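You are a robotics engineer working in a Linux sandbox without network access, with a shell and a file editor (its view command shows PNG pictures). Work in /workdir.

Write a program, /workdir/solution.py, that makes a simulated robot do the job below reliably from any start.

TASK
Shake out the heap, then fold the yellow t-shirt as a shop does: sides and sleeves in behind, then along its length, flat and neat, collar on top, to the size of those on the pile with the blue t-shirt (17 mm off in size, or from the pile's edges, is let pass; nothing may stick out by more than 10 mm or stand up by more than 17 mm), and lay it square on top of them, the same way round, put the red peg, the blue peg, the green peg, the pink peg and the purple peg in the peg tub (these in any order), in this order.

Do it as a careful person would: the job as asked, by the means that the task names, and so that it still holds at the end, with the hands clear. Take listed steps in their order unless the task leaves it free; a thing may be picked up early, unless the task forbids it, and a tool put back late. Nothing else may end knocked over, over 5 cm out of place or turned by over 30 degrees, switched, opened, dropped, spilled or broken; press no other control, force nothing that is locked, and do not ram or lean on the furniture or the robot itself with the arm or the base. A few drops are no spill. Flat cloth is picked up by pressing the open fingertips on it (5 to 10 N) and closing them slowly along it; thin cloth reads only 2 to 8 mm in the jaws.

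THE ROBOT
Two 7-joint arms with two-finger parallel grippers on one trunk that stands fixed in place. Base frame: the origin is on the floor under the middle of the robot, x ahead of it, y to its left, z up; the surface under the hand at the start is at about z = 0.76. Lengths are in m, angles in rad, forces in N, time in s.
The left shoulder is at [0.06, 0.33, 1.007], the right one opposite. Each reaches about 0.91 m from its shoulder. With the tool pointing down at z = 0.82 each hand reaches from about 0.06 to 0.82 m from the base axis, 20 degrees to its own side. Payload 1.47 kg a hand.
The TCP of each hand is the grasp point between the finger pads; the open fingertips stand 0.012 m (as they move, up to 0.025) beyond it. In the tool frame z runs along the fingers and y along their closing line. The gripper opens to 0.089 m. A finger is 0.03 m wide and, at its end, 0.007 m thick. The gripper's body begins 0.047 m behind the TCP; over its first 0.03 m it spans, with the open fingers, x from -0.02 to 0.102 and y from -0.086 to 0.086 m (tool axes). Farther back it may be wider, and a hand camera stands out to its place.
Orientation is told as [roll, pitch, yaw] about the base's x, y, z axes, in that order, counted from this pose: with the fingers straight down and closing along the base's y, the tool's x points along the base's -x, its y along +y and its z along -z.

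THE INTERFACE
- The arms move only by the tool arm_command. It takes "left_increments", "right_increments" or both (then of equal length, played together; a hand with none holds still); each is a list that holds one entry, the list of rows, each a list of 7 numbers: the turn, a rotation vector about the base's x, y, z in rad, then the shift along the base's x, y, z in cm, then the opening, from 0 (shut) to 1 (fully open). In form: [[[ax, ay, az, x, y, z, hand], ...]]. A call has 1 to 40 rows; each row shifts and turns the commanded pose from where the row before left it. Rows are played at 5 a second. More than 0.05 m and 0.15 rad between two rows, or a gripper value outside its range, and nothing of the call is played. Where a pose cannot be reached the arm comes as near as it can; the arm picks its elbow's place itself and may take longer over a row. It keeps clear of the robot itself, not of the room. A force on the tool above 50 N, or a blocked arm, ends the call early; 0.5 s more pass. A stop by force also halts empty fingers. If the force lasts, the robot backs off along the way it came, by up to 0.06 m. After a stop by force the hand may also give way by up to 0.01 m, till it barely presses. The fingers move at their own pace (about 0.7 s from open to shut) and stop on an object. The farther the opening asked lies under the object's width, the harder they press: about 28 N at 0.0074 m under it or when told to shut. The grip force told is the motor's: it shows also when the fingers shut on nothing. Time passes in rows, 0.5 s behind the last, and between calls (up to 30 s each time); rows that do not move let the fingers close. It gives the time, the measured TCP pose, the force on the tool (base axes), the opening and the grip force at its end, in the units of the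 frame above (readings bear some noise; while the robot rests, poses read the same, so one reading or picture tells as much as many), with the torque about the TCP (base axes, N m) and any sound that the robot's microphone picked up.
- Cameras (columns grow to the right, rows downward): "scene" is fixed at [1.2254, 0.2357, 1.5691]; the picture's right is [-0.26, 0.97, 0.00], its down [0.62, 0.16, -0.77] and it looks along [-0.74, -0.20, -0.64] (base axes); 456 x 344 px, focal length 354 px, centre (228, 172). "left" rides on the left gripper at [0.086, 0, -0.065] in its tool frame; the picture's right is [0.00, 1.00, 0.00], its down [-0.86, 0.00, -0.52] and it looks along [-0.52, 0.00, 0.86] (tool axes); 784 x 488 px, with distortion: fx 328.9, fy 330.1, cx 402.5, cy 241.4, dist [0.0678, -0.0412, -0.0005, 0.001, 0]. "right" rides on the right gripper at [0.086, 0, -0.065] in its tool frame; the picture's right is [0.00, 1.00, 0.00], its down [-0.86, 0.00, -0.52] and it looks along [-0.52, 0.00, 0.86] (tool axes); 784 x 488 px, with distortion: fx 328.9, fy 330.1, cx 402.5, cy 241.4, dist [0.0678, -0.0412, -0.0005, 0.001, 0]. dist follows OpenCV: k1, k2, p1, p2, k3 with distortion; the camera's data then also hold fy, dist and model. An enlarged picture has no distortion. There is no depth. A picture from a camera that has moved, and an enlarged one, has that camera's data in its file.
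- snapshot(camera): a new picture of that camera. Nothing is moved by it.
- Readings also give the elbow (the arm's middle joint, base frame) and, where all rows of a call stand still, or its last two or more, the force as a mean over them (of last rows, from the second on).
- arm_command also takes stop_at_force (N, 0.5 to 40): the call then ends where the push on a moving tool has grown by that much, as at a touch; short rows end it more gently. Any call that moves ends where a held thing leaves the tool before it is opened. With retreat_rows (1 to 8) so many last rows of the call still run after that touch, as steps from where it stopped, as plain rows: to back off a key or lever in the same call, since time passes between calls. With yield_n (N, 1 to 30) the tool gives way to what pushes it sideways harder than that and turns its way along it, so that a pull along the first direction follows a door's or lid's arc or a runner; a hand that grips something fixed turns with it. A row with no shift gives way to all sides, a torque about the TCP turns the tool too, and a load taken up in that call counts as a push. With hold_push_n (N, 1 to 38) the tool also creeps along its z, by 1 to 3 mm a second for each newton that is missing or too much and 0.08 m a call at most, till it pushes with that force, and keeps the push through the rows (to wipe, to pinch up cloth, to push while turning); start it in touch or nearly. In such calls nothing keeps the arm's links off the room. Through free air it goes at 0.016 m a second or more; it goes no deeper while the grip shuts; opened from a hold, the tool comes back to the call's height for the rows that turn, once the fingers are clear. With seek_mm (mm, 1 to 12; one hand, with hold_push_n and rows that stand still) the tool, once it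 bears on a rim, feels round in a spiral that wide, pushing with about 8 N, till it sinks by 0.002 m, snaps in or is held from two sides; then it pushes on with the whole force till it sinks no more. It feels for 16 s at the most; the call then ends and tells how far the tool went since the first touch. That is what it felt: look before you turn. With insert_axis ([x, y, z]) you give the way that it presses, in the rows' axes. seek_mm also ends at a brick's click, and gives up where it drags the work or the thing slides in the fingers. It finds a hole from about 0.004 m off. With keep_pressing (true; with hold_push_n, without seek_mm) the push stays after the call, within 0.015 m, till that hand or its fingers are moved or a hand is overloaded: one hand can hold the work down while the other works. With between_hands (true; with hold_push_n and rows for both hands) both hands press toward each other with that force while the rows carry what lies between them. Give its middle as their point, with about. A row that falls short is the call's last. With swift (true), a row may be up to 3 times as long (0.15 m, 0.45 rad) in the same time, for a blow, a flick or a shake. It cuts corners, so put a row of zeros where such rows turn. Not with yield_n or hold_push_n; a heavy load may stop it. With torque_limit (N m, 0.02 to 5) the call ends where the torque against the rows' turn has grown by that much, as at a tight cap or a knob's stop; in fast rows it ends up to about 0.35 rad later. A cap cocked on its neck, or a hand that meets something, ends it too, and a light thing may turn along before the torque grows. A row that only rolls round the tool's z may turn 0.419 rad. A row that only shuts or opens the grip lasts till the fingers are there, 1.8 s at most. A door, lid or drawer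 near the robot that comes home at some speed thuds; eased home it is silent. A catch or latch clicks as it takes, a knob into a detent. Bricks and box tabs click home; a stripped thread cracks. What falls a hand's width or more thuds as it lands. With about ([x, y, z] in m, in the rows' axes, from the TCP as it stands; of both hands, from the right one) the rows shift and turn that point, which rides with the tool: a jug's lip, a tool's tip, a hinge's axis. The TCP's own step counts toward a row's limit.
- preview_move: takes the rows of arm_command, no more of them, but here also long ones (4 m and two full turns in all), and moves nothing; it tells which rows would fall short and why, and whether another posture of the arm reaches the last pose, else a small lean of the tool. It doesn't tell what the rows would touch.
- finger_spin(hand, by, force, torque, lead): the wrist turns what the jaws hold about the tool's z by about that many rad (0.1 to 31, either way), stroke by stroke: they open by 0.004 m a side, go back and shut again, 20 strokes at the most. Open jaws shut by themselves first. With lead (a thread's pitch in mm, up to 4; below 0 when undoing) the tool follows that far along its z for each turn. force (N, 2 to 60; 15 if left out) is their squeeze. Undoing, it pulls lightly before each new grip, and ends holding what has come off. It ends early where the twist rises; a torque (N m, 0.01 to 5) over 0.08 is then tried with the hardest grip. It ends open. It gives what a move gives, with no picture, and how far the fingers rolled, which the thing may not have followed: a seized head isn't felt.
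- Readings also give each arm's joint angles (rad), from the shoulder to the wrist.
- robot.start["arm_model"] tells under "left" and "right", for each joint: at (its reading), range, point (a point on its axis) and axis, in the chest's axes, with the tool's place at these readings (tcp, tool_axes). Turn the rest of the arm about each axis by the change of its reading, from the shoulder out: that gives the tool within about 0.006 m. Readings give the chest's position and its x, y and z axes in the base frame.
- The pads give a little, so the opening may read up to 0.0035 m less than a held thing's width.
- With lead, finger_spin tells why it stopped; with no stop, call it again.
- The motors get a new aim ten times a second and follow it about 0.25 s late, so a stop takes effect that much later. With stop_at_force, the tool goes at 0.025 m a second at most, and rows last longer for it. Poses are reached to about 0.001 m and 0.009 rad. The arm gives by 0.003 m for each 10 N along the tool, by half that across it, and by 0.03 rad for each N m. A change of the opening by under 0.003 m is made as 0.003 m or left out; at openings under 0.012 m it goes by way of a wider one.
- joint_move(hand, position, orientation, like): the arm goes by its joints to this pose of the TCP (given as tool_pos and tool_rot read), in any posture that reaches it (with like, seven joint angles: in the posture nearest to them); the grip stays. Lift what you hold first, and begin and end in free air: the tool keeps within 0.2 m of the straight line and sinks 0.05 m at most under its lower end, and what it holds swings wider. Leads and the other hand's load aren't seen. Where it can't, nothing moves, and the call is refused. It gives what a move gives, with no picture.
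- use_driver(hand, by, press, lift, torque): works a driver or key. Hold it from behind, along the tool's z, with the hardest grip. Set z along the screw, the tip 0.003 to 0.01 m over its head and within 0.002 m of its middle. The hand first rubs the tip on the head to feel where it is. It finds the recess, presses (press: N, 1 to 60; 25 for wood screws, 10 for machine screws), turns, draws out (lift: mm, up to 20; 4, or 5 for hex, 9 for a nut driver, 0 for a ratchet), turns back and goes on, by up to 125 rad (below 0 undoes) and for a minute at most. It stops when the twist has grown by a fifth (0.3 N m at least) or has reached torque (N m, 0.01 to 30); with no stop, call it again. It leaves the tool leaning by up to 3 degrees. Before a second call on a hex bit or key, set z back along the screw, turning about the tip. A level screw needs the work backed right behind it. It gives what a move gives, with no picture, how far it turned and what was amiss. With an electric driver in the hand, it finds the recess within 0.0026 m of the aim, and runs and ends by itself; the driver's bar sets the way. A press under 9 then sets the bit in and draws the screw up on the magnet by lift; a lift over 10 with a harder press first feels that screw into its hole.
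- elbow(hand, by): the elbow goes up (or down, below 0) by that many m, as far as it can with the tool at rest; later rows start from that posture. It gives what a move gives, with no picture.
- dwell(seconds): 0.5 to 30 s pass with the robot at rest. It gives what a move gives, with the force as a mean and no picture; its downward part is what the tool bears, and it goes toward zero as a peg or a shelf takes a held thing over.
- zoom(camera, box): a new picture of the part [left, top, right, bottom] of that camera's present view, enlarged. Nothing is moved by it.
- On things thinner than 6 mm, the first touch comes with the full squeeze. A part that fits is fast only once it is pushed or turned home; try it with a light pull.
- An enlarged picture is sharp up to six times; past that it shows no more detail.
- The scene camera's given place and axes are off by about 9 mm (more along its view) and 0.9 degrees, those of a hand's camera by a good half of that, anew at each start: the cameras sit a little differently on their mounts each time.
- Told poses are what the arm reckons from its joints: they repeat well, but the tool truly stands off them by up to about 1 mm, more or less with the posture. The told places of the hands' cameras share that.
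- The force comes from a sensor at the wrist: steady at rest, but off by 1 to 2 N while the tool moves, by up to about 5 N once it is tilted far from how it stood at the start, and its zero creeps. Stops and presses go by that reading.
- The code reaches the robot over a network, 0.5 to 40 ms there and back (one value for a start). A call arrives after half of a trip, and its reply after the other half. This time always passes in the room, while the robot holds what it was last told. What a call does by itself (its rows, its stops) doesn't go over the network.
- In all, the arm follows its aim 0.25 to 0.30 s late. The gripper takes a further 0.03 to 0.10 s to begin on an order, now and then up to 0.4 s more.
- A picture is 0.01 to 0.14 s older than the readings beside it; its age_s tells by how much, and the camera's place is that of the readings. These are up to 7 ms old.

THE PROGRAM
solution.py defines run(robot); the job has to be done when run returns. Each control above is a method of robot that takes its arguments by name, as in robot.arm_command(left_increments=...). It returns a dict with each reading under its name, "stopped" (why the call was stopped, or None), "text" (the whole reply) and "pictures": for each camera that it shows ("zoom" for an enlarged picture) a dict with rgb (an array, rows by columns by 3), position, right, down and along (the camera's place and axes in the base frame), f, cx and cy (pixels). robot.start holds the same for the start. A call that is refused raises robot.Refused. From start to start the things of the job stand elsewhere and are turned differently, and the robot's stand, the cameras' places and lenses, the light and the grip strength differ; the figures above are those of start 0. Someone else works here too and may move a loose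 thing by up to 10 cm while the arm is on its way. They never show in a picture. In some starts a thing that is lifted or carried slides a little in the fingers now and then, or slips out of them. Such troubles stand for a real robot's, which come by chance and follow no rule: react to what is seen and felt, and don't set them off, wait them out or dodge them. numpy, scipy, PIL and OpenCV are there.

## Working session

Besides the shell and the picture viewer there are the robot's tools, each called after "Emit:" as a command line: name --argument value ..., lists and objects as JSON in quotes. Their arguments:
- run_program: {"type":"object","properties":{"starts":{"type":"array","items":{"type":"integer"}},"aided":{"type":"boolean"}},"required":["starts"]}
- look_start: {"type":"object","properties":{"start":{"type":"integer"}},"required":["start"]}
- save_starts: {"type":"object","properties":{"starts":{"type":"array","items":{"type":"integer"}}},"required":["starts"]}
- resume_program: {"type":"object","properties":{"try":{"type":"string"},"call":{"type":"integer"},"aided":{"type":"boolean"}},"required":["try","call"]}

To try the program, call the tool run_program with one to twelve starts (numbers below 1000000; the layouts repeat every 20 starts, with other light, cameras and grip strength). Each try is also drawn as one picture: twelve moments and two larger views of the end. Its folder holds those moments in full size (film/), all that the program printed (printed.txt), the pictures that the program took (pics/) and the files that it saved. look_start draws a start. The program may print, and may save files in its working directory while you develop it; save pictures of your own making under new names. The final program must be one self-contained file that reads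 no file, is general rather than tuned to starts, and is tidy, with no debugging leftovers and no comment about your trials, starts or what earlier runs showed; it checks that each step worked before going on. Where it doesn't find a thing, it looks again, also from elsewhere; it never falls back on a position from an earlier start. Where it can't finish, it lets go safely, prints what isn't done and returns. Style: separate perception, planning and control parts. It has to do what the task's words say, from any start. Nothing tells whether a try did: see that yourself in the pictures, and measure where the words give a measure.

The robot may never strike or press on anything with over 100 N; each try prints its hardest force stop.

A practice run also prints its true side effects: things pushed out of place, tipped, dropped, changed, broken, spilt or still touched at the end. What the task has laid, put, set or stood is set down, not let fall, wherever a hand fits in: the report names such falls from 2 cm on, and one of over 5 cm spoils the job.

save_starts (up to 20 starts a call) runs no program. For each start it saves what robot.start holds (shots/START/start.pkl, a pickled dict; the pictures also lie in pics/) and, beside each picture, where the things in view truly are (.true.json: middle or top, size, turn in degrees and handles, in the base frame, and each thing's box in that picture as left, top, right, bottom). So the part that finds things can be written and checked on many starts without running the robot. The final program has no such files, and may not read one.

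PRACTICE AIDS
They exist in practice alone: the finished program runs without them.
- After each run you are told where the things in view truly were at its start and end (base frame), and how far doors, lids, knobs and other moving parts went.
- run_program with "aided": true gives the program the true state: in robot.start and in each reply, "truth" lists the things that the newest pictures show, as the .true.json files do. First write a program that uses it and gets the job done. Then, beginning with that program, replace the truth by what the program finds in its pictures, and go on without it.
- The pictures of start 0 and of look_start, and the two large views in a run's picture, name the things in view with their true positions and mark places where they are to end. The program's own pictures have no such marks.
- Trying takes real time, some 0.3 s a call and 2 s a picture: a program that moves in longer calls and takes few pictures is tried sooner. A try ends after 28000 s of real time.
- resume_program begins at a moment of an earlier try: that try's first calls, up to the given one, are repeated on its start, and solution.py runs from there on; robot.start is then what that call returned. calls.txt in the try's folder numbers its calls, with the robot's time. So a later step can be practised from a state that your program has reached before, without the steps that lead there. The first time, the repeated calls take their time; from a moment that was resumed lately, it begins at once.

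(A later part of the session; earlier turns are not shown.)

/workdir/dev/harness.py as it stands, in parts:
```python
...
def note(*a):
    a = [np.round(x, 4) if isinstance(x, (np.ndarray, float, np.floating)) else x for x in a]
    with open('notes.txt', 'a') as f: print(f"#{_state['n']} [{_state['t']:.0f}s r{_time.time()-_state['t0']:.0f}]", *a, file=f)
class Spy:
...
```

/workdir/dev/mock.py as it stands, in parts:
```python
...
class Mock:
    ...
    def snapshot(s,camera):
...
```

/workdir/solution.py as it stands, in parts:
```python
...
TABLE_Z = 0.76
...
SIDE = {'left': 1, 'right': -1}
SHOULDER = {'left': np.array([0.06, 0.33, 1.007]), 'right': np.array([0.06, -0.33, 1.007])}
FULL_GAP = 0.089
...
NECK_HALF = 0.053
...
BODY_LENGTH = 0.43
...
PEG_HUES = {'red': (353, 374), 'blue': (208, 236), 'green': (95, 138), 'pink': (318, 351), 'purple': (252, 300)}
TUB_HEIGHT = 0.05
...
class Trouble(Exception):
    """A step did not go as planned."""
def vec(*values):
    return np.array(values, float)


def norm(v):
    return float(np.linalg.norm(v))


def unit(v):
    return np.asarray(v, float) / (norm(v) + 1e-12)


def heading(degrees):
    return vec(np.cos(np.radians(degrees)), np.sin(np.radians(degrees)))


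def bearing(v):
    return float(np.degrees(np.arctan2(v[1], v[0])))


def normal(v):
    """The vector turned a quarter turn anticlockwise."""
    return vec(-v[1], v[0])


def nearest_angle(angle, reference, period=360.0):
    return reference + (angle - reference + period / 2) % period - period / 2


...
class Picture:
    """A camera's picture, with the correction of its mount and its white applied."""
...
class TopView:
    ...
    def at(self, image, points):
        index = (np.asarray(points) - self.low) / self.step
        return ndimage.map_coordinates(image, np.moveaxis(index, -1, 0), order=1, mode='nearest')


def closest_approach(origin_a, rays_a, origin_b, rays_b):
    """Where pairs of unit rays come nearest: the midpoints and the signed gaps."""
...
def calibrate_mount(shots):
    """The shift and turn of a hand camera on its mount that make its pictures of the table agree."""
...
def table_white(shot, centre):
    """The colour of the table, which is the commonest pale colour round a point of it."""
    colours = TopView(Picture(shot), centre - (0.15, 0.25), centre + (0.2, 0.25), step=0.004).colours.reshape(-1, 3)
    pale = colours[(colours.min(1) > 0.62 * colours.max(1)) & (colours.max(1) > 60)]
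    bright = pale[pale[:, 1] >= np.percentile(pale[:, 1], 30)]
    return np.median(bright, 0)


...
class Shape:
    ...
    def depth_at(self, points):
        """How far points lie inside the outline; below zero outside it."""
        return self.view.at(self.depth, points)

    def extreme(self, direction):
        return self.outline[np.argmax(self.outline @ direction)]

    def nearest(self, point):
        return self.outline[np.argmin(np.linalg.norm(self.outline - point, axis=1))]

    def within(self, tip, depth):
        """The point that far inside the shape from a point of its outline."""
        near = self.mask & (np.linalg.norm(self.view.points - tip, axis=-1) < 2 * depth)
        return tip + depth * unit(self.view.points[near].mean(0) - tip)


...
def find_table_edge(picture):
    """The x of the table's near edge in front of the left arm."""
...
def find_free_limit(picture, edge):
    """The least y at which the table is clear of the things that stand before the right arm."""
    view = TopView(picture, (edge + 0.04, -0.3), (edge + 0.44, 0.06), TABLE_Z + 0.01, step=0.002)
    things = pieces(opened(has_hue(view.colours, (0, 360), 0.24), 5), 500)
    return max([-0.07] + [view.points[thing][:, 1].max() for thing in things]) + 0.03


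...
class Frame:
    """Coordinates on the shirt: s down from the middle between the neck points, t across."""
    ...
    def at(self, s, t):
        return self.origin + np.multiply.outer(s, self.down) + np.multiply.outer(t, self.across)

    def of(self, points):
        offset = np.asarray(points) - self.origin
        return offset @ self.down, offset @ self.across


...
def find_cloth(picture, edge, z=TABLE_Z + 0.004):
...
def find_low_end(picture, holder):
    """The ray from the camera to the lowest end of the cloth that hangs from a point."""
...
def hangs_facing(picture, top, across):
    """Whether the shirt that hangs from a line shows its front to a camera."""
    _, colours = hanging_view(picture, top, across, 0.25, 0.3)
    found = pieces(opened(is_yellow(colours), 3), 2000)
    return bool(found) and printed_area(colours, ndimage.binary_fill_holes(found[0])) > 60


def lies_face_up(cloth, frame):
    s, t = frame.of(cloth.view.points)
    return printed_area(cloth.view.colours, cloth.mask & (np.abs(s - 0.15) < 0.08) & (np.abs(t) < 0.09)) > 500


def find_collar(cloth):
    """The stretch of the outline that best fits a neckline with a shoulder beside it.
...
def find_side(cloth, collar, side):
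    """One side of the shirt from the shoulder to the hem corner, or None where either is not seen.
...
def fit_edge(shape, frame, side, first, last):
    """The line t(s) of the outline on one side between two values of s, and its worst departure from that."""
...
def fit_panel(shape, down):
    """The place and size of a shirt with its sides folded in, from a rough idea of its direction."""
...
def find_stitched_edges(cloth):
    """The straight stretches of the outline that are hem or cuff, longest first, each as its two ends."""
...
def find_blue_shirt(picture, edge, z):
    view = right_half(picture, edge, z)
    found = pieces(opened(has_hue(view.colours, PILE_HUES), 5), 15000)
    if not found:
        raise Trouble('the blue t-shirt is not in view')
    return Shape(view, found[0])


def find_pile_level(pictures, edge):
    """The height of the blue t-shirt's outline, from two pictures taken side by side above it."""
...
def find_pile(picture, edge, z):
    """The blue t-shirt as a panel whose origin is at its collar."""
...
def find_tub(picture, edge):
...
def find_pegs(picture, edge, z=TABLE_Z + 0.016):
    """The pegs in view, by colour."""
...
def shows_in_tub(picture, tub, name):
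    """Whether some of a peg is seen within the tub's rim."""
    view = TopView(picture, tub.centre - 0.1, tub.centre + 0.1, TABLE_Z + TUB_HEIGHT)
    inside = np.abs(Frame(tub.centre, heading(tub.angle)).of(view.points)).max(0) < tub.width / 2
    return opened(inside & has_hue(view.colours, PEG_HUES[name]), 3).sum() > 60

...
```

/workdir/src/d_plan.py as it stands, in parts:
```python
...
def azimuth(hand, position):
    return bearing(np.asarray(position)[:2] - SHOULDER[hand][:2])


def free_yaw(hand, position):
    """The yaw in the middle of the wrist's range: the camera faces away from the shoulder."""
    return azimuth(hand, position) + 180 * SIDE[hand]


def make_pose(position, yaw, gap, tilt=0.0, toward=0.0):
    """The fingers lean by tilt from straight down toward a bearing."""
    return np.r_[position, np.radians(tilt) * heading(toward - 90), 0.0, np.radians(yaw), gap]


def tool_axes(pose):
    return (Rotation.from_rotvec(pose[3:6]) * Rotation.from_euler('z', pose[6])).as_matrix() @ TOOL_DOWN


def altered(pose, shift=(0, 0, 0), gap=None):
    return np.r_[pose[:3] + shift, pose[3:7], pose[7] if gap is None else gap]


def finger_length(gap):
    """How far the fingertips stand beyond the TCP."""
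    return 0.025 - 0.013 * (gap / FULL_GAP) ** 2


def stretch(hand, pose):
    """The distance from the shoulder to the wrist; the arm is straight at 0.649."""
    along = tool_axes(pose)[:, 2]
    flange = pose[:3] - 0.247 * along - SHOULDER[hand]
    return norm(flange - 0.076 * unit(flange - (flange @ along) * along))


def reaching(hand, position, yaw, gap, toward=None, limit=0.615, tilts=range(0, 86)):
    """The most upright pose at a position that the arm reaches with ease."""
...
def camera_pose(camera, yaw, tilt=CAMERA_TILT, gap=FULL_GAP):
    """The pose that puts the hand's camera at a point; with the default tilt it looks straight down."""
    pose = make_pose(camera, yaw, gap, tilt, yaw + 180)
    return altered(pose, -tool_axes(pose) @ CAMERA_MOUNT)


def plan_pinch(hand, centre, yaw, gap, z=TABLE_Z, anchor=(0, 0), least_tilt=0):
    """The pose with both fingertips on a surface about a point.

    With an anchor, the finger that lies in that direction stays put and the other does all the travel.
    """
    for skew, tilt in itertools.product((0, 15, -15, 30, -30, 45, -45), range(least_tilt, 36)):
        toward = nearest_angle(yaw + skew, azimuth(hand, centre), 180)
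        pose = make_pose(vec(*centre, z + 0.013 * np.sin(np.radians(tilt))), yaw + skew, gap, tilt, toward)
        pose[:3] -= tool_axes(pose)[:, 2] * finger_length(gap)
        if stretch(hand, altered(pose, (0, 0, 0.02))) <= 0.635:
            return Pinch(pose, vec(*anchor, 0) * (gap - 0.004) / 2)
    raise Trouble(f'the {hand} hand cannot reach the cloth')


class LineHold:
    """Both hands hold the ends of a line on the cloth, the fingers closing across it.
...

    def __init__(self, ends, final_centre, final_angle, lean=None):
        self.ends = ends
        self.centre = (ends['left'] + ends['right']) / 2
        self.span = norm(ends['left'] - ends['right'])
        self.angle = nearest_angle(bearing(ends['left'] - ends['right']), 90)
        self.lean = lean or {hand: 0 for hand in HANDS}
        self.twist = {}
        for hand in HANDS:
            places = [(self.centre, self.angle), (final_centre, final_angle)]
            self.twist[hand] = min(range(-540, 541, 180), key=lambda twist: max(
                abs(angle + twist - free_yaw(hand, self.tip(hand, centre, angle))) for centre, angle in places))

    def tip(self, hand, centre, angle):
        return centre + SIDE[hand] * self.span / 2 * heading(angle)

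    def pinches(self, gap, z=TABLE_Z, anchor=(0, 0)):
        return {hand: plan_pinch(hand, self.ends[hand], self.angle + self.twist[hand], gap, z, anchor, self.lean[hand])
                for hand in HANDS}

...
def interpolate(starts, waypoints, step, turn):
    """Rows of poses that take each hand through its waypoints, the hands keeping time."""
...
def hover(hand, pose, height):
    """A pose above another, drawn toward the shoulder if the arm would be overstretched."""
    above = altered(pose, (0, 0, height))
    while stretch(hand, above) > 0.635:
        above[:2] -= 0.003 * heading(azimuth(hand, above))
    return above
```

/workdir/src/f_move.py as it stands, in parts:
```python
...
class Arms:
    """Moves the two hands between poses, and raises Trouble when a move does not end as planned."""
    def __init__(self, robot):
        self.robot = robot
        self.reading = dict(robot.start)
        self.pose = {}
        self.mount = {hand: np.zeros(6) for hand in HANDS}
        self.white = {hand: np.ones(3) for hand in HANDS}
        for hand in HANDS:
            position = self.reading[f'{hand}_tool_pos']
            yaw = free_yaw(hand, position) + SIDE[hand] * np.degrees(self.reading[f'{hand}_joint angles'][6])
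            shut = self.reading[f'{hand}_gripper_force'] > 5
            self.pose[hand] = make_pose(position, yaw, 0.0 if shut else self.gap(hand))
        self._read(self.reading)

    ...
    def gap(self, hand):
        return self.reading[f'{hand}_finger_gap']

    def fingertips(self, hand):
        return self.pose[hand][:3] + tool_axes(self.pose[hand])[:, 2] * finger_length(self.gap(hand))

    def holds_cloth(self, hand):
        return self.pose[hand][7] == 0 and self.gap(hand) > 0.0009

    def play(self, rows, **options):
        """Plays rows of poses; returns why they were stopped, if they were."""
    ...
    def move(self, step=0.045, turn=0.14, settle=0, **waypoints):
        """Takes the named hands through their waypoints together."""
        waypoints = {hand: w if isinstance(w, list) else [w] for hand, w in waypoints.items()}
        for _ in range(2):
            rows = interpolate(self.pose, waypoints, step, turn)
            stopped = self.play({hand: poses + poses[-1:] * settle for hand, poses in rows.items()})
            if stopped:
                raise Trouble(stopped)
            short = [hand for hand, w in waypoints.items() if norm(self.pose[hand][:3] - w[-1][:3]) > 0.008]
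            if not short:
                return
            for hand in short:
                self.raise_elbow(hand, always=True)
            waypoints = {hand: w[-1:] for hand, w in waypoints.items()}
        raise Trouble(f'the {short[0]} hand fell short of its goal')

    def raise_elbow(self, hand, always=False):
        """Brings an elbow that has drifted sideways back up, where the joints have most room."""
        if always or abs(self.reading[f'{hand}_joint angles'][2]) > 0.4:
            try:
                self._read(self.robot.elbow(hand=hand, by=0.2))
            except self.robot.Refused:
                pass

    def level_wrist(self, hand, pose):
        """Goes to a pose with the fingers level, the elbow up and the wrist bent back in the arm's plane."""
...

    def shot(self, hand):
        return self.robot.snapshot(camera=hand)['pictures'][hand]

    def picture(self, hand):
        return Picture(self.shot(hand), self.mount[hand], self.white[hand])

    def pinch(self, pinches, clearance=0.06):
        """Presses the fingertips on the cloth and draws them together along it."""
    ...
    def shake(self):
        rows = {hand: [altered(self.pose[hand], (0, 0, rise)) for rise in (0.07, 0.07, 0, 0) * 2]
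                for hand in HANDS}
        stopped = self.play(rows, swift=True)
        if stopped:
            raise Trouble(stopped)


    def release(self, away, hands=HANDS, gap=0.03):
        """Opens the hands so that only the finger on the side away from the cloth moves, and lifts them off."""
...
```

```bash
cd /workdir; python3 - <<'E'
s=open('src/d_plan.py').read()
s=s.replace('''        pose[:3] -= tool_axes(pose)[:, 2] * finger_length(gap)
        if stretch(hand, altered(pose, (0, 0, 0.02))) <= 0.635:
''','''        pose[:3] -= tool_axes(pose)[:, 2] * finger_length(gap)
        pose[:2] += 0.008 * min(1, tilt / 10) * heading(toward)
        if stretch(hand, altered(pose, (0, 0, 0.02))) <= 0.635:
''')
s=s.replace('''    With an anchor, the finger that lies in that direction stays put and the other does all the travel.
''','''    With an anchor, the finger that lies in that direction stays put and the other does all the travel.
    Leaning fingers touch with a corner, which is brought nearer to the point.
''')
i=s.index('    def __init__(self, ends, final_centre'); j=s.index('    def tip(self')
s=s[:i]+'''    def __init__(self, ends, final_centre, final_angle):
        self.set_ends(ends)
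        places = [(self.centre, self.angle), (final_centre, final_angle)]

        def inward(hand, twist):
            return (twist % 360 == 0) == (hand == 'left')

        def cost(twists):
            strain = max(abs(angle + twist - free_yaw(hand, self.tip(hand, centre, angle)))
                         for hand, twist in zip(HANDS, twists) for centre, angle in places)
            return strain + 500 * (self.span < 0.25 and all(map(inward, HANDS, twists)))

        self.twist = dict(zip(HANDS, min(itertools.product(range(-540, 541, 180), repeat=2), key=cost)))
        room = np.degrees(max(0.0, 0.17 - self.span) / 0.09)
        self.lean = {hand: int(room) * inward(hand, self.twist[hand]) for hand in HANDS}

    def set_ends(self, ends):
        self.ends = ends
        self.centre = (ends['left'] + ends['right']) / 2
        self.span = norm(ends['left'] - ends['right'])
        self.angle = nearest_angle(bearing(ends['left'] - ends['right']), 90)

'''+s[j:]
open('src/d_plan.py','w').write(s)

open('src/e_plan.py','w').write('''

# ---------------------------------------------------------------- planning: the t-shirt

Lay = namedtuple('Lay', 'end angle way')


def awkwardness(ends):
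    """How hard it is for the hands to take two points: too far to reach, or one hand under the other arm."""
    cost = 0.0
    for hand, other in (HANDS, HANDS[::-1]):
        arm = ends[other] - SHOULDER[other][:2]
        offset = ends[hand] - SHOULDER[other][:2]
        clearance = norm(offset - arm * np.clip(offset @ arm / (arm @ arm), 0, 1))
        reach = norm(ends[hand] - SHOULDER[hand][:2])
        cost += max(0.0, 0.22 - clearance) + max(0.0, reach - 0.72) * 0.6 + max(0.0, reach - 0.8) * 3
    return cost + max(0.0, ends['right'][1] - ends['left'][1]) * 0.5


def share_out(first, second):
    """Gives two points to the two hands."""
    return min(({'left': first, 'right': second}, {'left': second, 'right': first}), key=awkwardness)


def collar_side(ends, collar):
    """1 if the left hand has the end that is nearer to the collar, else -1."""
    return SIDE[min(HANDS, key=lambda hand: norm(ends[hand] - collar.frame.origin))]


def plan_lay(edge, limit, collar_at, forward, width, angle=90):
    """Where to end trailing the shirt sideways, so that it lies as near as the free part of the table lets it.

    The shirt trails behind the hands by its width, which go away from the robot if forward is 1.
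    """
    way = forward * heading(angle - 90)
    body = [(0.228, 0.0), (0.228, width - 0.18), (0.1, width), (-0.205, width - 0.085), (-0.205, 0.0)]
    offsets = np.array([collar_at * along * heading(angle) - behind * way for along, behind in body])
    x = max(0.01 - offsets[:, 0].min(), 0.07 + 0.18 * abs(heading(angle)[0]))
    return Lay(vec(edge + x, limit - offsets[:, 1].min()), angle, way)


def plan_hem_hold(cloth):
    """The two ends of the hem, if enough of it is in view."""
    for first, last in find_stitched_edges(cloth):
        along = unit(last - first)
        if 0.2 < norm(last - first) < 0.345:
            ends = share_out(*(cloth.nearest(point) + 0.022 * normal(along)
                               for point in (first + 0.022 * along, last - 0.022 * along)))
            if awkwardness(ends) < 0.16:
                return ends
    return None


def plan_side_hold(cloth, collar, sides):
    """A shoulder and the hem corner below it."""
    options = [share_out(collar.frame.at(0.05, side.sign * 0.1), cloth.within(side.tip, 0.028)) for side in sides]
    return min((ends for ends in options if awkwardness(ends) < 0.16), key=awkwardness, default=None)


def plan_first_fold(collar, sides, width):
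    """The ends of the line along which a side that lies spread out is folded in, and the way to that side."""
    options = [(share_out(collar.frame.at(0.048, side.sign * (width / 2 - 0.002)),
                          side.frame.at(BODY_LENGTH - 0.022, side.sign * (width / 2 - 0.004))),
                side.sign * side.frame.across) for side in sides if side.clean]
    return min(options, key=lambda option: awkwardness(option[0]), default=None)


def plan_second_fold(cloth, collar, sides, width):
    """The same for the other side, measured from the first fold; None unless that fold is straight and in place."""
    for side in sides:
        hem = side.frame.at(BODY_LENGTH, 0)
        frame = Frame(collar.frame.origin, hem - collar.frame.origin)
        length = norm(hem - frame.origin)
        line, waver = fit_edge(cloth, frame, -side.sign, 0.06, length - 0.015)
        folds = -side.sign * np.polyval(line, (0.048, length - 0.022))
        note('   half', side.clean, side.error, 'length', length, 'folds', folds, 'waver', waver)
        if side.clean and waver < 0.008 and abs(folds[0] - width / 2) < 0.014 and abs(folds[1] - width / 2) < 0.022:
            return (share_out(frame.at(0.048, side.sign * (width - 0.002 - folds[0])),
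                              frame.at(length - 0.022, side.sign * (width - 0.003 - folds[1]))),
                    side.sign * frame.across)
    return None


def plan_length_fold(cloth, collar, pile):
    """The ends of the line across the folded strip; None unless the strip is straight and as wide as the pile."""
    strip = fit_panel(cloth, cloth.centre - collar.frame.origin)
    note('   strip', strip.length, strip.width, strip.waver, strip.frame.of(collar.frame.origin))
    if (abs(strip.width - pile.width) > 0.014 or strip.waver > 0.008 or abs(strip.length - BODY_LENGTH) > 0.03
            or abs(strip.frame.of(collar.frame.origin)[1]) > 0.013):
        return None
    s = pile.length
    edges = {hand: np.polyval(fit_edge(cloth, strip.frame, -SIDE[hand], s - 0.04, s + 0.04)[0], s) for hand in HANDS}
    return {hand: strip.frame.at(s, edges[hand] + 0.017 * SIDE[hand]) for hand in HANDS}


def plan_pick_up(cloth, turn):
    """A point of the outline to lift the shirt by: the end of a cuff or hem, or else a tip that stands out."""
    def handy(point):
        return norm(point - SHOULDER['left'][:2]) < 0.76

    def standing_out(point):
        return norm(point - cloth.centre) - 3 * cloth.depth_at(cloth.within(point, 0.03)[None])[0]

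    edges = find_stitched_edges(cloth) if cloth.area > 0.04 and turn % 3 < 2 else []
    ends = [point for edge in edges for point in edge if handy(point)]
    if ends:
        return min(ends, key=lambda point: point[0])
    tips = [cloth.extreme(heading(angle)) for angle in range(0, 360, 20)]
    tips = sorted([tip for tip in tips if handy(tip)] or tips, key=lambda tip: -norm(tip - cloth.centre))
    apart = [tip for tip in tips if norm(tip - tips[0]) > 0.1]
    return apart[0] if turn % 2 and apart else tips[0]


def misfit_on_pile(cloth, pile):
    """By how much the shirt's outline passes each edge of the pile: collar, fold and the two sides."""
    s, t = pile.frame.of(cloth.outline)
    return vec(-s.min(), s.max() - pile.length, t.max() - pile.width / 2, -t.min() - pile.width / 2)


# ---------------------------------------------------------------- planning: the pegs


def peg_pose(centre, angle, z, gap):
    """The right hand's pose with its fingertips at a height, closing across a peg."""
    return reaching('right', vec(*centre, z + finger_length(gap)), nearest_angle(angle, -115, 180), gap, limit=0.63)


def is_in_tub(tub, point):
    return np.abs(Frame(tub.centre, heading(tub.angle)).of(point)).max() < tub.width / 2


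def place_in_tub(tub, count):
    """Where the next peg goes, and which way it lies: three side by side, the others on top."""
    angle = nearest_angle(tub.angle, 90, 90)
    return tub.centre + (-0.025, 0.025, 0.0, -0.012, 0.012)[count % 5] * heading(angle - 90), angle
''')
s=open('src/e_plan.py').read()
i=s.index('    def standing_out'); j=s.index('    edges = find_stitched_edges(cloth) if')
s=s[:i]+s[j:]
open('src/e_plan.py','w').write(s)

s=open('src/f_move.py').read()
s=s.replace('''    def holds_cloth(self, hand):
        return self.pose[hand][7] == 0 and self.gap(hand) > 0.0009
''','''    def holds(self, hand):
        return self.pose[hand][7] == 0 and self.gap(hand) > 0.0009

    def check_hold(self, hands=HANDS):
        for hand in hands:
            if not self.holds(hand):
                raise Trouble(f'the {hand} hand is empty')
''')
s=s.replace('''        self.mount = {hand: np.zeros(6) for hand in HANDS}
        self.white = {hand: np.ones(3) for hand in HANDS}
''','''        self.mount = {camera: np.zeros(6) for camera in (*HANDS, 'scene')}
        self.white = {camera: np.ones(3) for camera in self.mount}
''')
s=s.replace('''    def shot(self, hand):
        return self.robot.snapshot(camera=hand)['pictures'][hand]

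    def picture(self, hand):
        return Picture(self.shot(hand), self.mount[hand], self.white[hand])
''','''    def shot(self, camera):
        return self.robot.snapshot(camera=camera)['pictures'][camera]

    def picture(self, camera):
        return Picture(self.shot(camera), self.mount[camera], self.white[camera])

    def touch_down(self, hand, depth):
        """Lowers a hand gently until it meets something; tells whether it did."""
        rows = interpolate(self.pose, {hand: [altered(self.pose[hand], (0, 0, -depth))]}, 0.004, 0.1)
        return bool(self.play(rows, stop_at_force=4))
''')
s=s.replace("stopped)\n\n\n    def release","stopped)\n\n    def release")
open('src/f_move.py','w').write(s.rstrip()+'\n')
E
cat > src/g_look.py <<'E'


# ---------------------------------------------------------------- the job: looking round


class Lookout:
    """Takes the cameras to where they see the table, and keeps what holds for the whole job."""

    def __init__(self, arms):
        self.arms = arms
        self.edge = None
        self.limit = None
        self.pile_level = None

    def survey(self):
        """Views the table from several places, to calibrate the hand cameras and find the room to work in."""
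        arms = self.arms
        spots = {'left': [(0.42, 0.30, 0.47), (0.60, 0.22, 0.36), (0.45, 0.20, 0.50)],
                 'right': [(0.45, -0.28, 0.47), (0.60, -0.17, 0.36), (0.45, -0.20, 0.50)]}
        start = dict(arms.pose)
        shots = {hand: [arms.shot(hand)] for hand in HANDS}
        arms.move(**{hand: altered(start[hand], (0, 0, max(0, 1.15 - start[hand][2])), FULL_GAP) for hand in HANDS})
        for index, (share, tilt) in enumerate(((0.5, 31), (0.75, 15), (1.0, 31))):
            poses = {}
            for hand in HANDS:
                x, y, height = spots[hand][index]
                yaw = (1 - share) * np.degrees(start[hand][6]) + share * 180 * SIDE[hand]
                poses[hand] = camera_pose(vec(x, y, TABLE_Z + height), yaw, tilt)
            arms.move(settle=1, **poses)
            for hand in HANDS:
                shots[hand].append(arms.shot(hand))
                arms.raise_elbow(hand)
        for hand in HANDS:
            arms.mount[hand] = calibrate_mount(shots[hand])
            arms.white[hand] = table_white(shots[hand][-1], vec(*spots[hand][-1][:2]))
        arms.white['scene'] = table_white(arms.robot.start['pictures']['scene'], vec(0.52, 0.15))
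        self.edge = find_table_edge(Picture(shots['left'][1], arms.mount['left'], arms.white['left']))
        picture = Picture(shots['right'][-1], arms.mount['right'], arms.white['right'])
        self.limit = find_free_limit(picture, self.edge)
        centre = find_blue_shirt(picture, self.edge, TABLE_Z + 0.03).centre
        pictures = [self.view_from('right', centre + (-0.03, dy), 0.33) for dy in (-0.06, 0.06)]
        self.pile_level = find_pile_level(pictures, self.edge)

    def view_from(self, hand, spot, height):
        """A picture straight down from over a spot."""
        self.arms.move(settle=1, **{hand: self.way_up(hand, spot, height)})
        return self.arms.picture(hand)

    def way_up(self, hand, spot, height):
        pose = self.arms.pose[hand]
        return [hover(hand, pose, max(0.0, TABLE_Z + 0.15 - pose[2])),
                camera_pose(vec(*spot, TABLE_Z + height), 180 * SIDE[hand])]

    def stand_clear(self, left_y=None):
        """Lifts both hands to where they look down on the table."""
        spots = {'left': self.limit + 0.22 if left_y is None else left_y, 'right': -0.22}
        self.arms.move(settle=1, **{hand: self.way_up(hand, vec(self.edge + 0.14, spots[hand]), 0.5) for hand in HANDS})
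        for hand in HANDS:
            self.arms.raise_elbow(hand)

    def cloth(self, left_y=None):
        """The yellow shirt from above; where it is not before the left arm, it is looked for to either side."""
        for y in (left_y, 0.45, 0.1):
            self.stand_clear(y)
            try:
                return find_cloth(self.arms.picture('left'), self.edge)
            except Trouble:
                pass
        return find_cloth(self.arms.picture('right'), self.edge)

    def pile(self):
        """The pile, seen from close above it."""
        self.arms.raise_elbow('right')
        rough = find_blue_shirt(self.view_from('right', vec(self.edge + 0.14, -0.22), 0.5), self.edge, self.pile_level)
        return find_pile(self.view_from('right', rough.centre - (0.02, 0), 0.36), self.edge, self.pile_level)
E
cat > src/h_job.py <<'E'


# ---------------------------------------------------------------- the job: the t-shirt


class ShirtJob:
    """Brings the shirt step by step from a heap to the pile, choosing each step from a new look at it."""

    def __init__(self, arms, look):
        self.arms, self.look = arms, look
        self.size = look.pile()
        self.folds = 0
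        self.steps = []

    def run(self):
        """Tells whether the shirt has come to lie folded on the pile."""
        while len(self.steps) < 22:
            try:
                if self.advance(self.look.cloth(None if self.steps else 0.4)):
                    return True
            except Trouble as trouble:
                note('TROUBLE', trouble)
                self.steps.append('trouble')
                self.let_go()
        return False

    def advance(self, cloth):
        collar = find_collar(cloth)
        sides, face_up = [], False
        if self.steps and collar.neck_error < 0.0023 and abs(collar.half_width - NECK_HALF) < 0.007:
            sides = [side for side in (find_side(cloth, collar, sign) for sign in (1, -1)) if side]
            face_up = lies_face_up(cloth, collar.frame)
        note('STATE', self.folds, 'area', cloth.area, 'neck', collar.neck_error, collar.half_width, 'up', face_up, [(s.sign, s.clean, round(s.error, 4)) for s in sides])
        if face_up and self.folds == 2 and (ends := plan_length_fold(cloth, collar, self.size)):
            self.steps.append('stack')
            return self.stack(ends)
        if face_up and self.folds > 0 and (fold := plan_second_fold(cloth, collar, sides, self.size.width)):
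            self.steps.append('second fold')
            self.fold_second_side(*fold)
            return False
        self.folds = 0
        if face_up and (fold := plan_first_fold(collar, sides, self.size.width)):
            self.steps.append('first fold')
            self.fold_first_side(*fold, collar)
        elif self.steps[-3:] != ['side'] * 3 and (ends := plan_side_hold(cloth, collar, sides)):
            self.steps.append('side')
            self.spread_from_side(ends, collar)
        elif self.steps and self.steps[-2:] != ['hem'] * 2 and (ends := plan_hem_hold(cloth)):
            self.steps.append('hem')
            self.spread_from_hem(ends)
        else:
            tip = plan_pick_up(cloth, self.steps.count('shake'))
            self.steps.append('shake')
            self.hang_from(cloth.within(tip, 0.022))
            self.take_low_end()
            self.shake_and_spread()
        return False

    # -- shaking out

    def hang_from(self, spot):
        """Picks the shirt up at a spot and lets it hang from the left hand."""
        arms = self.arms
        note('HANG', spot)
        arms.level_wrist('right', self.side_view(SHOULDER['right'][:2] + 0.7 * heading(10), 0, TABLE_Z + 0.38))
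        arms.pinch({'left': plan_pinch('left', spot, free_yaw('left', spot), 0.05)}, clearance=0.12)
        place = vec(self.look.edge + 0.14, 0.25)
        yaw = free_yaw('left', place)
        arms.move(left=[hover('left', arms.pose['left'], 0.1),
                        reaching('left', vec(*place, TABLE_Z + 0.36), yaw, 0, tilts=range(20, 86))])
        arms.move(step=0.03, settle=3, left=reaching('left', vec(*place, TABLE_Z + 0.68), yaw, 0, tilts=[62]),
                  right=self.side_view(place, 0, TABLE_Z + 0.34))
        arms.check_hold(['left'])

    @staticmethod
    def side_view(place, swing, height):
        """The right hand's pose for seeing the end of a cloth that hangs over a place, down to a height."""
        way = azimuth('right', place) + swing
        return camera_pose(vec(*(place - 0.26 * heading(way)), height + 0.11), way - 180, 80)

    def sight_low_end(self, holder):
        picture = self.arms.picture('right')
        return picture.origin, find_low_end(picture, holder)

    def take_low_end(self):
        """Grips the lowest end of the hanging shirt with the right hand."""
        arms = self.arms
        holder = arms.fingertips('left')
        way = azimuth('right', holder)
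        origin, ray = self.sight_low_end(holder)
        height = origin[2] + ray[2] * norm(holder[:2] - origin[:2]) / norm(ray[:2])
        for _ in range(2):
            sights = []
            for swing in (28, 0):
                pose = self.side_view(holder[:2], swing, max(height, TABLE_Z + 0.14))
                if abs(arms.reading['right_joint angles'][2]) > 1.2:
                    arms.level_wrist('right', pose)
                arms.move(settle=2, right=pose)
                sights += self.sight_low_end(holder)
            end, miss = closest_approach(*sights)
            note('low end', end, 'from holder', end - holder, 'miss', miss, 'gap', arms.gap('left'))
            if norm(end[:2] - holder[:2]) > 0.15 or end[2] < TABLE_Z + 0.1:
                continue
            grip = make_pose(end + (0, 0, 0.022 + abs(miss) / 2), way - 180, FULL_GAP, 88, way)
            arms.move(step=0.035, right=[altered(grip, -0.09 * vec(*heading(way), 0)), grip])
            arms.move(right=altered(arms.pose['right'], gap=0.0))
            if arms.holds('right'):
                return
            arms.move(right=altered(grip, -0.09 * vec(*heading(way), 0)))
        raise Trouble('the right hand missed the low end')

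    def shake_and_spread(self):
        """Stretches the shirt between the hands, shakes it and trails it down on to the table."""
        arms, edge = self.arms, self.look.edge
        length = norm(arms.fingertips('left') - arms.pose['right'][:3]) - 0.005
        note('length', length, arms.gap('left'), arms.gap('right'))
        low = self.look.limit + max(0.03, 0.24 - length / 2)

        def pair(x, z):
            return {'left': reaching('left', vec(edge + x, low + length, TABLE_Z + z), 170, 0),
                    'right': reaching('right', vec(edge + x, low, TABLE_Z + z), -120, 0)}

        way = azimuth('right', arms.pose['right'])
        upright = make_pose(arms.pose['right'][:3] + vec(*(-0.08 * heading(way)), 0.04), way - 180, 0, 15, way)
        beside = upright[:3] + 0.9 * length * unit(vec(0.1, 0.8, 0.6))
        arms.move(left=[reaching('left', beside, 170, 0, tilts=range(35, 86)), pair(0.09, 0.40)['left']],
                  right=[upright, pair(0.09, 0.40)['right']])
        arms.shake()
        path = [pair(0.05, 0.36), pair(0.07, 0.28), pair(0.31, 0.05), pair(0.36, 0.04)]
        arms.move(**{hand: [poses[hand] for poses in path] for hand in HANDS})
        arms.move(**{hand: altered(arms.pose[hand], gap=0.05) for hand in HANDS})

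    def let_go(self):
        """Lowers whatever cloth is in the hands on to the free part of the table and opens them."""
        arms, edge, middle = self.arms, self.look.edge, self.look.limit + 0.22
        high = [hand for hand in HANDS if arms.holds(hand) and arms.pose[hand][2] > TABLE_Z + 0.07]
        try:
            for hand in HANDS:
                if high and hand not in high:
                    arms.move(**{hand: altered(arms.pose[hand], gap=0.05)})
                    arms.move(**{hand: self.look.way_up(hand, vec(edge + 0.12, 0.2 + 0.42 * SIDE[hand]), 0.5)})
            waypoints = {}
            for hand in high:
                y = middle + (0.13 * SIDE[hand] if len(high) == 2 else 0)
                yaw = free_yaw(hand, vec(edge + 0.25, y))
                height = max(arms.pose[hand][2], TABLE_Z + 0.3)
                waypoints[hand] = [hover(hand, arms.pose[hand], height - arms.pose[hand][2]),
                                   reaching(hand, vec(edge + 0.14, y, height - 0.05), yaw, 0),
                                   reaching(hand, vec(edge + 0.33, y, TABLE_Z + 0.06), yaw, 0)]
            if waypoints:
                arms.move(**waypoints)
        except Trouble as trouble:
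            note('TROUBLE in let_go', trouble)
        arms.play({hand: [altered(arms.pose[hand], gap=max(0.05, arms.pose[hand][7]))] for hand in HANDS})

    # -- holding a line of the shirt

    def take(self, hold, gap=0.04, anchor=(0, 0)):
        self.arms.pinch(hold.pinches(gap, anchor=anchor))
        hold.set_ends({hand: self.arms.fingertips(hand)[:2] for hand in HANDS})
        note('TAKE', self.steps[-1], hold.ends['left'], hold.ends['right'], 'span', hold.span, 'gaps', self.arms.gap('left'), self.arms.gap('right'))

    def lift(self, hold, centre, angle, height):
        self.arms.move(**hold.path([(hold.centre, hold.angle, TABLE_Z + 0.05),
                                    ((hold.centre + centre) / 2, (hold.angle + angle) / 2, TABLE_Z + 0.65 * height),
                                    (centre, angle, TABLE_Z + height)]))
        self.arms.check_hold()

    def trail(self, hold, lay, hang):
        """Lays the hanging shirt down by drawing it over the table, and lets go of it."""
        def stations(*steps):
            return hold.path([(lay.end - lay.way * back, lay.angle, TABLE_Z + height) for back, height in steps])

        self.arms.move(step=0.035, settle=3, **stations((hang, hang + 0.03)))
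        self.arms.check_hold()
        self.arms.move(step=0.035, **stations((hang, hang - 0.01), (0.08, 0.06), (0.025, 0.015), (0.0, 0.008)))
        self.arms.release(lay.way)

    def spread_from_hem(self, ends):
        """Shakes the shirt by its hem and lays it out with the collar toward the robot."""
        edge, middle = self.look.edge, self.look.limit + 0.21
        hold = LineHold(ends, vec(edge + 0.25, middle), 90)
        self.take(hold)
        self.lift(hold, vec(edge + 0.16, middle), 90, 0.48)
        self.arms.shake()
        self.trail(hold, Lay(vec(edge + 0.435, middle), 90, vec(1, 0)), 0.41)

    def spread_from_side(self, ends, collar):
        """Shakes the shirt by one side and lays it out face up, so that the other side lies smooth."""
        edge, middle = self.look.edge, self.look.limit + 0.22
        hold = LineHold(ends, vec(edge + 0.22, middle), 90)
        self.take(hold)
        hold.span += np.clip(0.36 - hold.span, 0, 0.02)
        top = vec(edge + 0.18, middle, TABLE_Z + 0.39)
        self.lift(hold, top[:2], 90, top[2] - TABLE_Z)
        self.arms.shake()
        forward = -1 if hangs_facing(self.arms.picture('scene'), top, vec(0, 1)) else 1
        note('forward', forward)
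        self.trail(hold, plan_lay(edge, self.look.limit, collar_side(ends, collar), forward, 0.375), 0.36)

    # -- folding

    def fold_first_side(self, ends, outward, collar):
        """Lifts the shirt by the fold line and lays it down over the side that hangs from that line."""
        collar_at = collar_side(ends, collar)
        forward = np.sign(normal(ends['right'] - ends['left']) @ outward)
        lay = plan_lay(self.look.edge, self.look.limit, collar_at, forward, 0.325, 90 - 12 * collar_at)
        hold = LineHold(ends, lay.end, lay.angle)
        self.take(hold, anchor=-outward)
        self.lift(hold, lay.end - 0.32 * lay.way, lay.angle, 0.35)
        self.trail(hold, lay, 0.32)
        self.folds = 1

    def fold_second_side(self, ends, outward):
        """Lifts the fold line just far enough for the side to swing in under it."""
        hold = LineHold(ends, (ends['left'] + ends['right']) / 2, 90)
        self.take(hold, anchor=-outward)

        def stations(*steps):
            return hold.path([(hold.centre - outward * back, hold.angle, TABLE_Z + height) for back, height in steps])

        self.arms.move(step=0.03, settle=2, **stations((0.015, 0.04), (0.09, 0.125), (0.135, 0.145)))
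        self.arms.check_hold()
        self.arms.move(step=0.025, **stations((0.075, 0.06), (0.025, 0.015), (0.0, 0.008)))
        self.arms.release(outward)
        self.folds = 2

    def stack(self, ends):
        """Lifts the strip by its middle and lays it on the pile, the hem's half under the collar's."""
        arms = self.arms
        pile = self.look.pile()
        top = 2 * self.look.pile_level - TABLE_Z - 0.02
        top = self.look.pile_level + 0.011
        ahead = -pile.frame.down
        end, angle = pile.frame.at(pile.length - 0.02, 0), bearing(ahead) + 90
        note('PILE', pile.frame.at(pile.length / 2, 0), bearing(ahead), pile.length, pile.width, top)

        def stations(*steps):
            return [(end + ahead * back, angle, top + height) for back, height in steps]

        hold = LineHold(ends, end, angle)
        self.take(hold, gap=0.05)
        arms.move(step=0.03, settle=3, **hold.path([(hold.centre, hold.angle, TABLE_Z + 0.05),
                                                    (hold.centre, hold.angle, TABLE_Z + 0.29), *stations((0.245, 0.255))]))
        arms.check_hold()
        note('gaps', arms.gap('left'), arms.gap('right')); arms.robot.zoom(camera='scene', box=[70, 60, 270, 250])
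        arms.move(step=0.025, **hold.path(stations((0.24, 0.225), (0.215, 0.175), (0.07, 0.06), (0.02, 0.022), (0.0, 0.016))))
        arms.release(-ahead)
        self.folds = 0
        self.look.stand_clear()
        picture = self.look.view_from('right', pile.frame.at(pile.length / 2, 0) - (0.02, 0), 0.36)
        misfit = misfit_on_pile(find_cloth(picture, self.look.edge, top + 0.01), pile)
        note('MISFIT', misfit)
        inspect(self, pile, top)
        return True
E
cat > src/i_pegs.py <<'E'


# ---------------------------------------------------------------- the job: the pegs


class PegJob:
    """Puts the pegs in the tub with the right hand."""

    def __init__(self, arms, look):
        self.arms, self.look = arms, look
        self.stowed = set()

    def run(self):
        """Returns the colours of the pegs that are not in the tub."""
        spots = [(0.3, -0.24), (0.3, -0.1), (0.2, -0.33), (0.33, -0.3)]
        for attempt in range(8):
            x, y = spots[attempt % len(spots)]
            try:
                picture = self.look.view_from('right', vec(self.look.edge + x, y), 0.45)
                tub = find_tub(picture, self.look.edge)
                loose = {name: peg for name, peg in find_pegs(picture, self.look.edge).items()
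                         if not is_in_tub(tub, peg.centre)}
                self.stowed |= {name for name in PEG_HUES if shows_in_tub(picture, tub, name)}
                self.stowed -= set(loose)
                note('PEGS', list(loose), self.stowed, tub)
                if self.stowed == set(PEG_HUES):
                    break
                for name, peg in loose.items():
                    self.take(name, peg)
                    tub = self.stow(name, tub)
            except Trouble as trouble:
                note('TROUBLE', trouble)
                self.let_go()
        return sorted(set(PEG_HUES) - self.stowed)

    def take(self, name, peg):
        arms = self.arms
        for _ in range(3):
            arms.move(settle=1, right=peg_pose(peg.centre, peg.angle, TABLE_Z + 0.1, 0.04))
            aimed, peg = peg, find_pegs(arms.picture('right'), self.look.edge).get(name)
            note('peg', name, aimed, peg)
            if peg is None:
                raise Trouble(f'the {name} peg is not where it was')
            if norm(peg.centre - aimed.centre) < 0.02:
                break
        arms.move(right=peg_pose(peg.centre, peg.angle, TABLE_Z + 0.03, 0.04))
        arms.touch_down('right', 0.033)
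        note('touch', arms.fingertips('right'))
        above = altered(arms.pose['right'], (0, 0, 0.0035))
        arms.move(right=[above, altered(above, gap=0.0)])
        note('gap', arms.gap('right'))
        arms.move(right=hover('right', arms.pose['right'], 0.1))
        if arms.gap('right') < 0.007:
            raise Trouble(f'the {name} peg is not in the hand')

    def stow(self, name, tub):
        """Sets the held peg down in the tub; returns the tub as it was last seen."""
        arms = self.arms
        for _ in range(3):
            arms.move(settle=1, right=peg_pose(tub.centre, 90, TABLE_Z + 0.13, 0.0))
            aimed, tub = tub, find_tub(arms.picture('right'), self.look.edge)
            note('tub', aimed, tub)
            if norm(tub.centre - aimed.centre) < 0.015:
                break
        arms.check_hold(['right'])
        spot, angle = place_in_tub(tub, len(self.stowed))
        arms.move(right=[peg_pose(spot, angle, TABLE_Z + height, 0.0) for height in (0.09, TUB_HEIGHT + 0.012)])
        arms.touch_down('right', TUB_HEIGHT + 0.012)
        note('set', arms.fingertips('right'), arms.gap('right'))
        if arms.fingertips('right')[2] > TABLE_Z + TUB_HEIGHT - 0.006:
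            raise Trouble('the way into the tub is blocked')
        loosened = altered(arms.pose['right'], (0, 0, 0.001), arms.gap('right') + 0.01)
        arms.move(right=loosened)
        arms.move(settle=1, right=[altered(loosened, (0, 0, 0.06)), peg_pose(tub.centre, 90, TABLE_Z + 0.13, 0.04)])
        if shows_in_tub(arms.picture('right'), tub, name):
            self.stowed.add(name)
        return tub

    def let_go(self):
        """Sets a peg that is still in the hand down on the table, and lifts the hand."""
        arms = self.arms
        try:
            if arms.holds('right'):
                spot = vec(self.look.edge + 0.25, self.look.limit + 0.03)
                arms.move(right=[hover('right', arms.pose['right'], 0.06), peg_pose(spot, 90, TABLE_Z + 0.13, 0.0),
                                 peg_pose(spot, 90, TABLE_Z + 0.03, 0.0)])
                arms.touch_down('right', 0.033)
            arms.move(right=altered(arms.pose['right'], gap=0.035))
        except Trouble as trouble:
            note('TROUBLE in let_go', trouble)
E
cat > src/z_run.py <<'E'


def run(robot):
    arms = Arms(robot)
    look = Lookout(arms)
    undone = ['folding the t-shirt on to the pile', 'putting the pegs in the tub']
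    try:
        look.survey()
        note('SURVEY', look.edge, look.limit, look.pile_level, arms.mount['left'], arms.mount['right'])
        if ShirtJob(arms, look).run():
            undone = [f'putting the {name} peg in the tub' for name in PegJob(arms, look).run()]
        look.stand_clear()
    except Trouble as trouble:
        print(f'Stopped: {trouble}')
    for step in undone:
        print(f'Not done: {step}')
E
sed -i '/top = 2 \* self.look.pile_level/d' src/h_job.py
cat > dev/main.py <<'E'

def inspect(job, pile, top):
    arms = job.arms; c = pile.frame.at(pile.length / 2, 0)
    arms.robot.zoom(camera='scene', box=[100, 140, 210, 230])
    arms.move(settle=1, right=camera_pose(vec(c[0] - 0.0, c[1] + 0.27, top + 0.09), -270, 88)) if 0 else None
    arms.move(settle=1, left=[camera_pose(vec(c[0], 0.2, top + 0.3), 90, 60), camera_pose(vec(c[0], c[1] + 0.3, top + 0.1), 90, 88)])
    arms.shot('left')
    job.look.stand_clear()

_run = run
def run(robot):
    _run(Spy(robot))
E
cat > dev/build.sh <<'E'
#!/bin/bash
# usage: build.sh [main.py]   (development build)
cd /workdir; cat src/[a-z]_*.py dev/harness.py "${@:-dev/main.py}" > solution.py; python3 -m py_compile solution.py && python3 -m pyflakes solution.py 2>/dev/null; wc -l solution.py
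E
dev/build.sh; cat dev/kin.py | head -40
```

```text
1417 solution.py
import numpy as np, pickle
from scipy.spatial.transform import Rotation as Rot
R0=np.diag([-1.0,1,-1])
def rot(roll=0,pitch=0,yaw=0): return Rot.from_euler('xyz',[roll,pitch,yaw],degrees=True).as_matrix()@R0
def rod(a,t):
    K=np.array([[0,-a[2],a[1]],[a[2],0,-a[0]],[-a[1],a[0],0]])
    return np.eye(3)+np.sin(t)*K+(1-np.cos(t))*K@K
class Kin:
    def __init__(s,m,chest):
        s.q0=np.array(m['at']); s.rng=np.array(m['range']); s.pt=np.array(m['point'])+chest
        s.ax=np.array(m['axis']); s.ax/=np.linalg.norm(s.ax,axis=1)[:,None]
        s.tcp=np.array(m['tcp'])+chest; s.R=Rot.from_matrix(np.array(m['tool_axes']).T).as_matrix()
    def fk(s,q):
        R=np.eye(3); t=np.zeros(3); P=[];A=[]
        for i in range(7):
            P.append(R@s.pt[i]+t); A.append(R@s.ax[i])
            r=rod(s.ax[i],q[i]-s.q0[i]); t=R@(s.pt[i]-r@s.pt[i])+t; R=R@r
        return R@s.tcp+t,R@s.R,np.array(P),np.array(A)
    def ik(s,p,R,q,it=60):
        q=np.array(q,float)
        for _ in range(it):
            t,Rt,P,A=s.fk(q)
            e=np.r_[p-t,0.3*Rot.from_matrix(R@Rt.T).as_rotvec()]
            if np.linalg.norm(e)<2e-4: break
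            J=np.vstack([np.cross(A,t-P).T,0.3*A.T])
            dq=J.T@np.linalg.solve(J@J.T+1e-3*np.eye(6),e)
            dq*=min(1,0.4/np.abs(dq).max())
            q=np.clip(q+dq,s.rng[:,0],s.rng[:,1])
        return q,np.linalg.norm(e)
d=pickle.load(open('/workdir/shots/0/start.pkl','rb'))
K={h:Kin(d['arm_model'][h],np.array(d['chest position'])) for h in ('left','right')}
```

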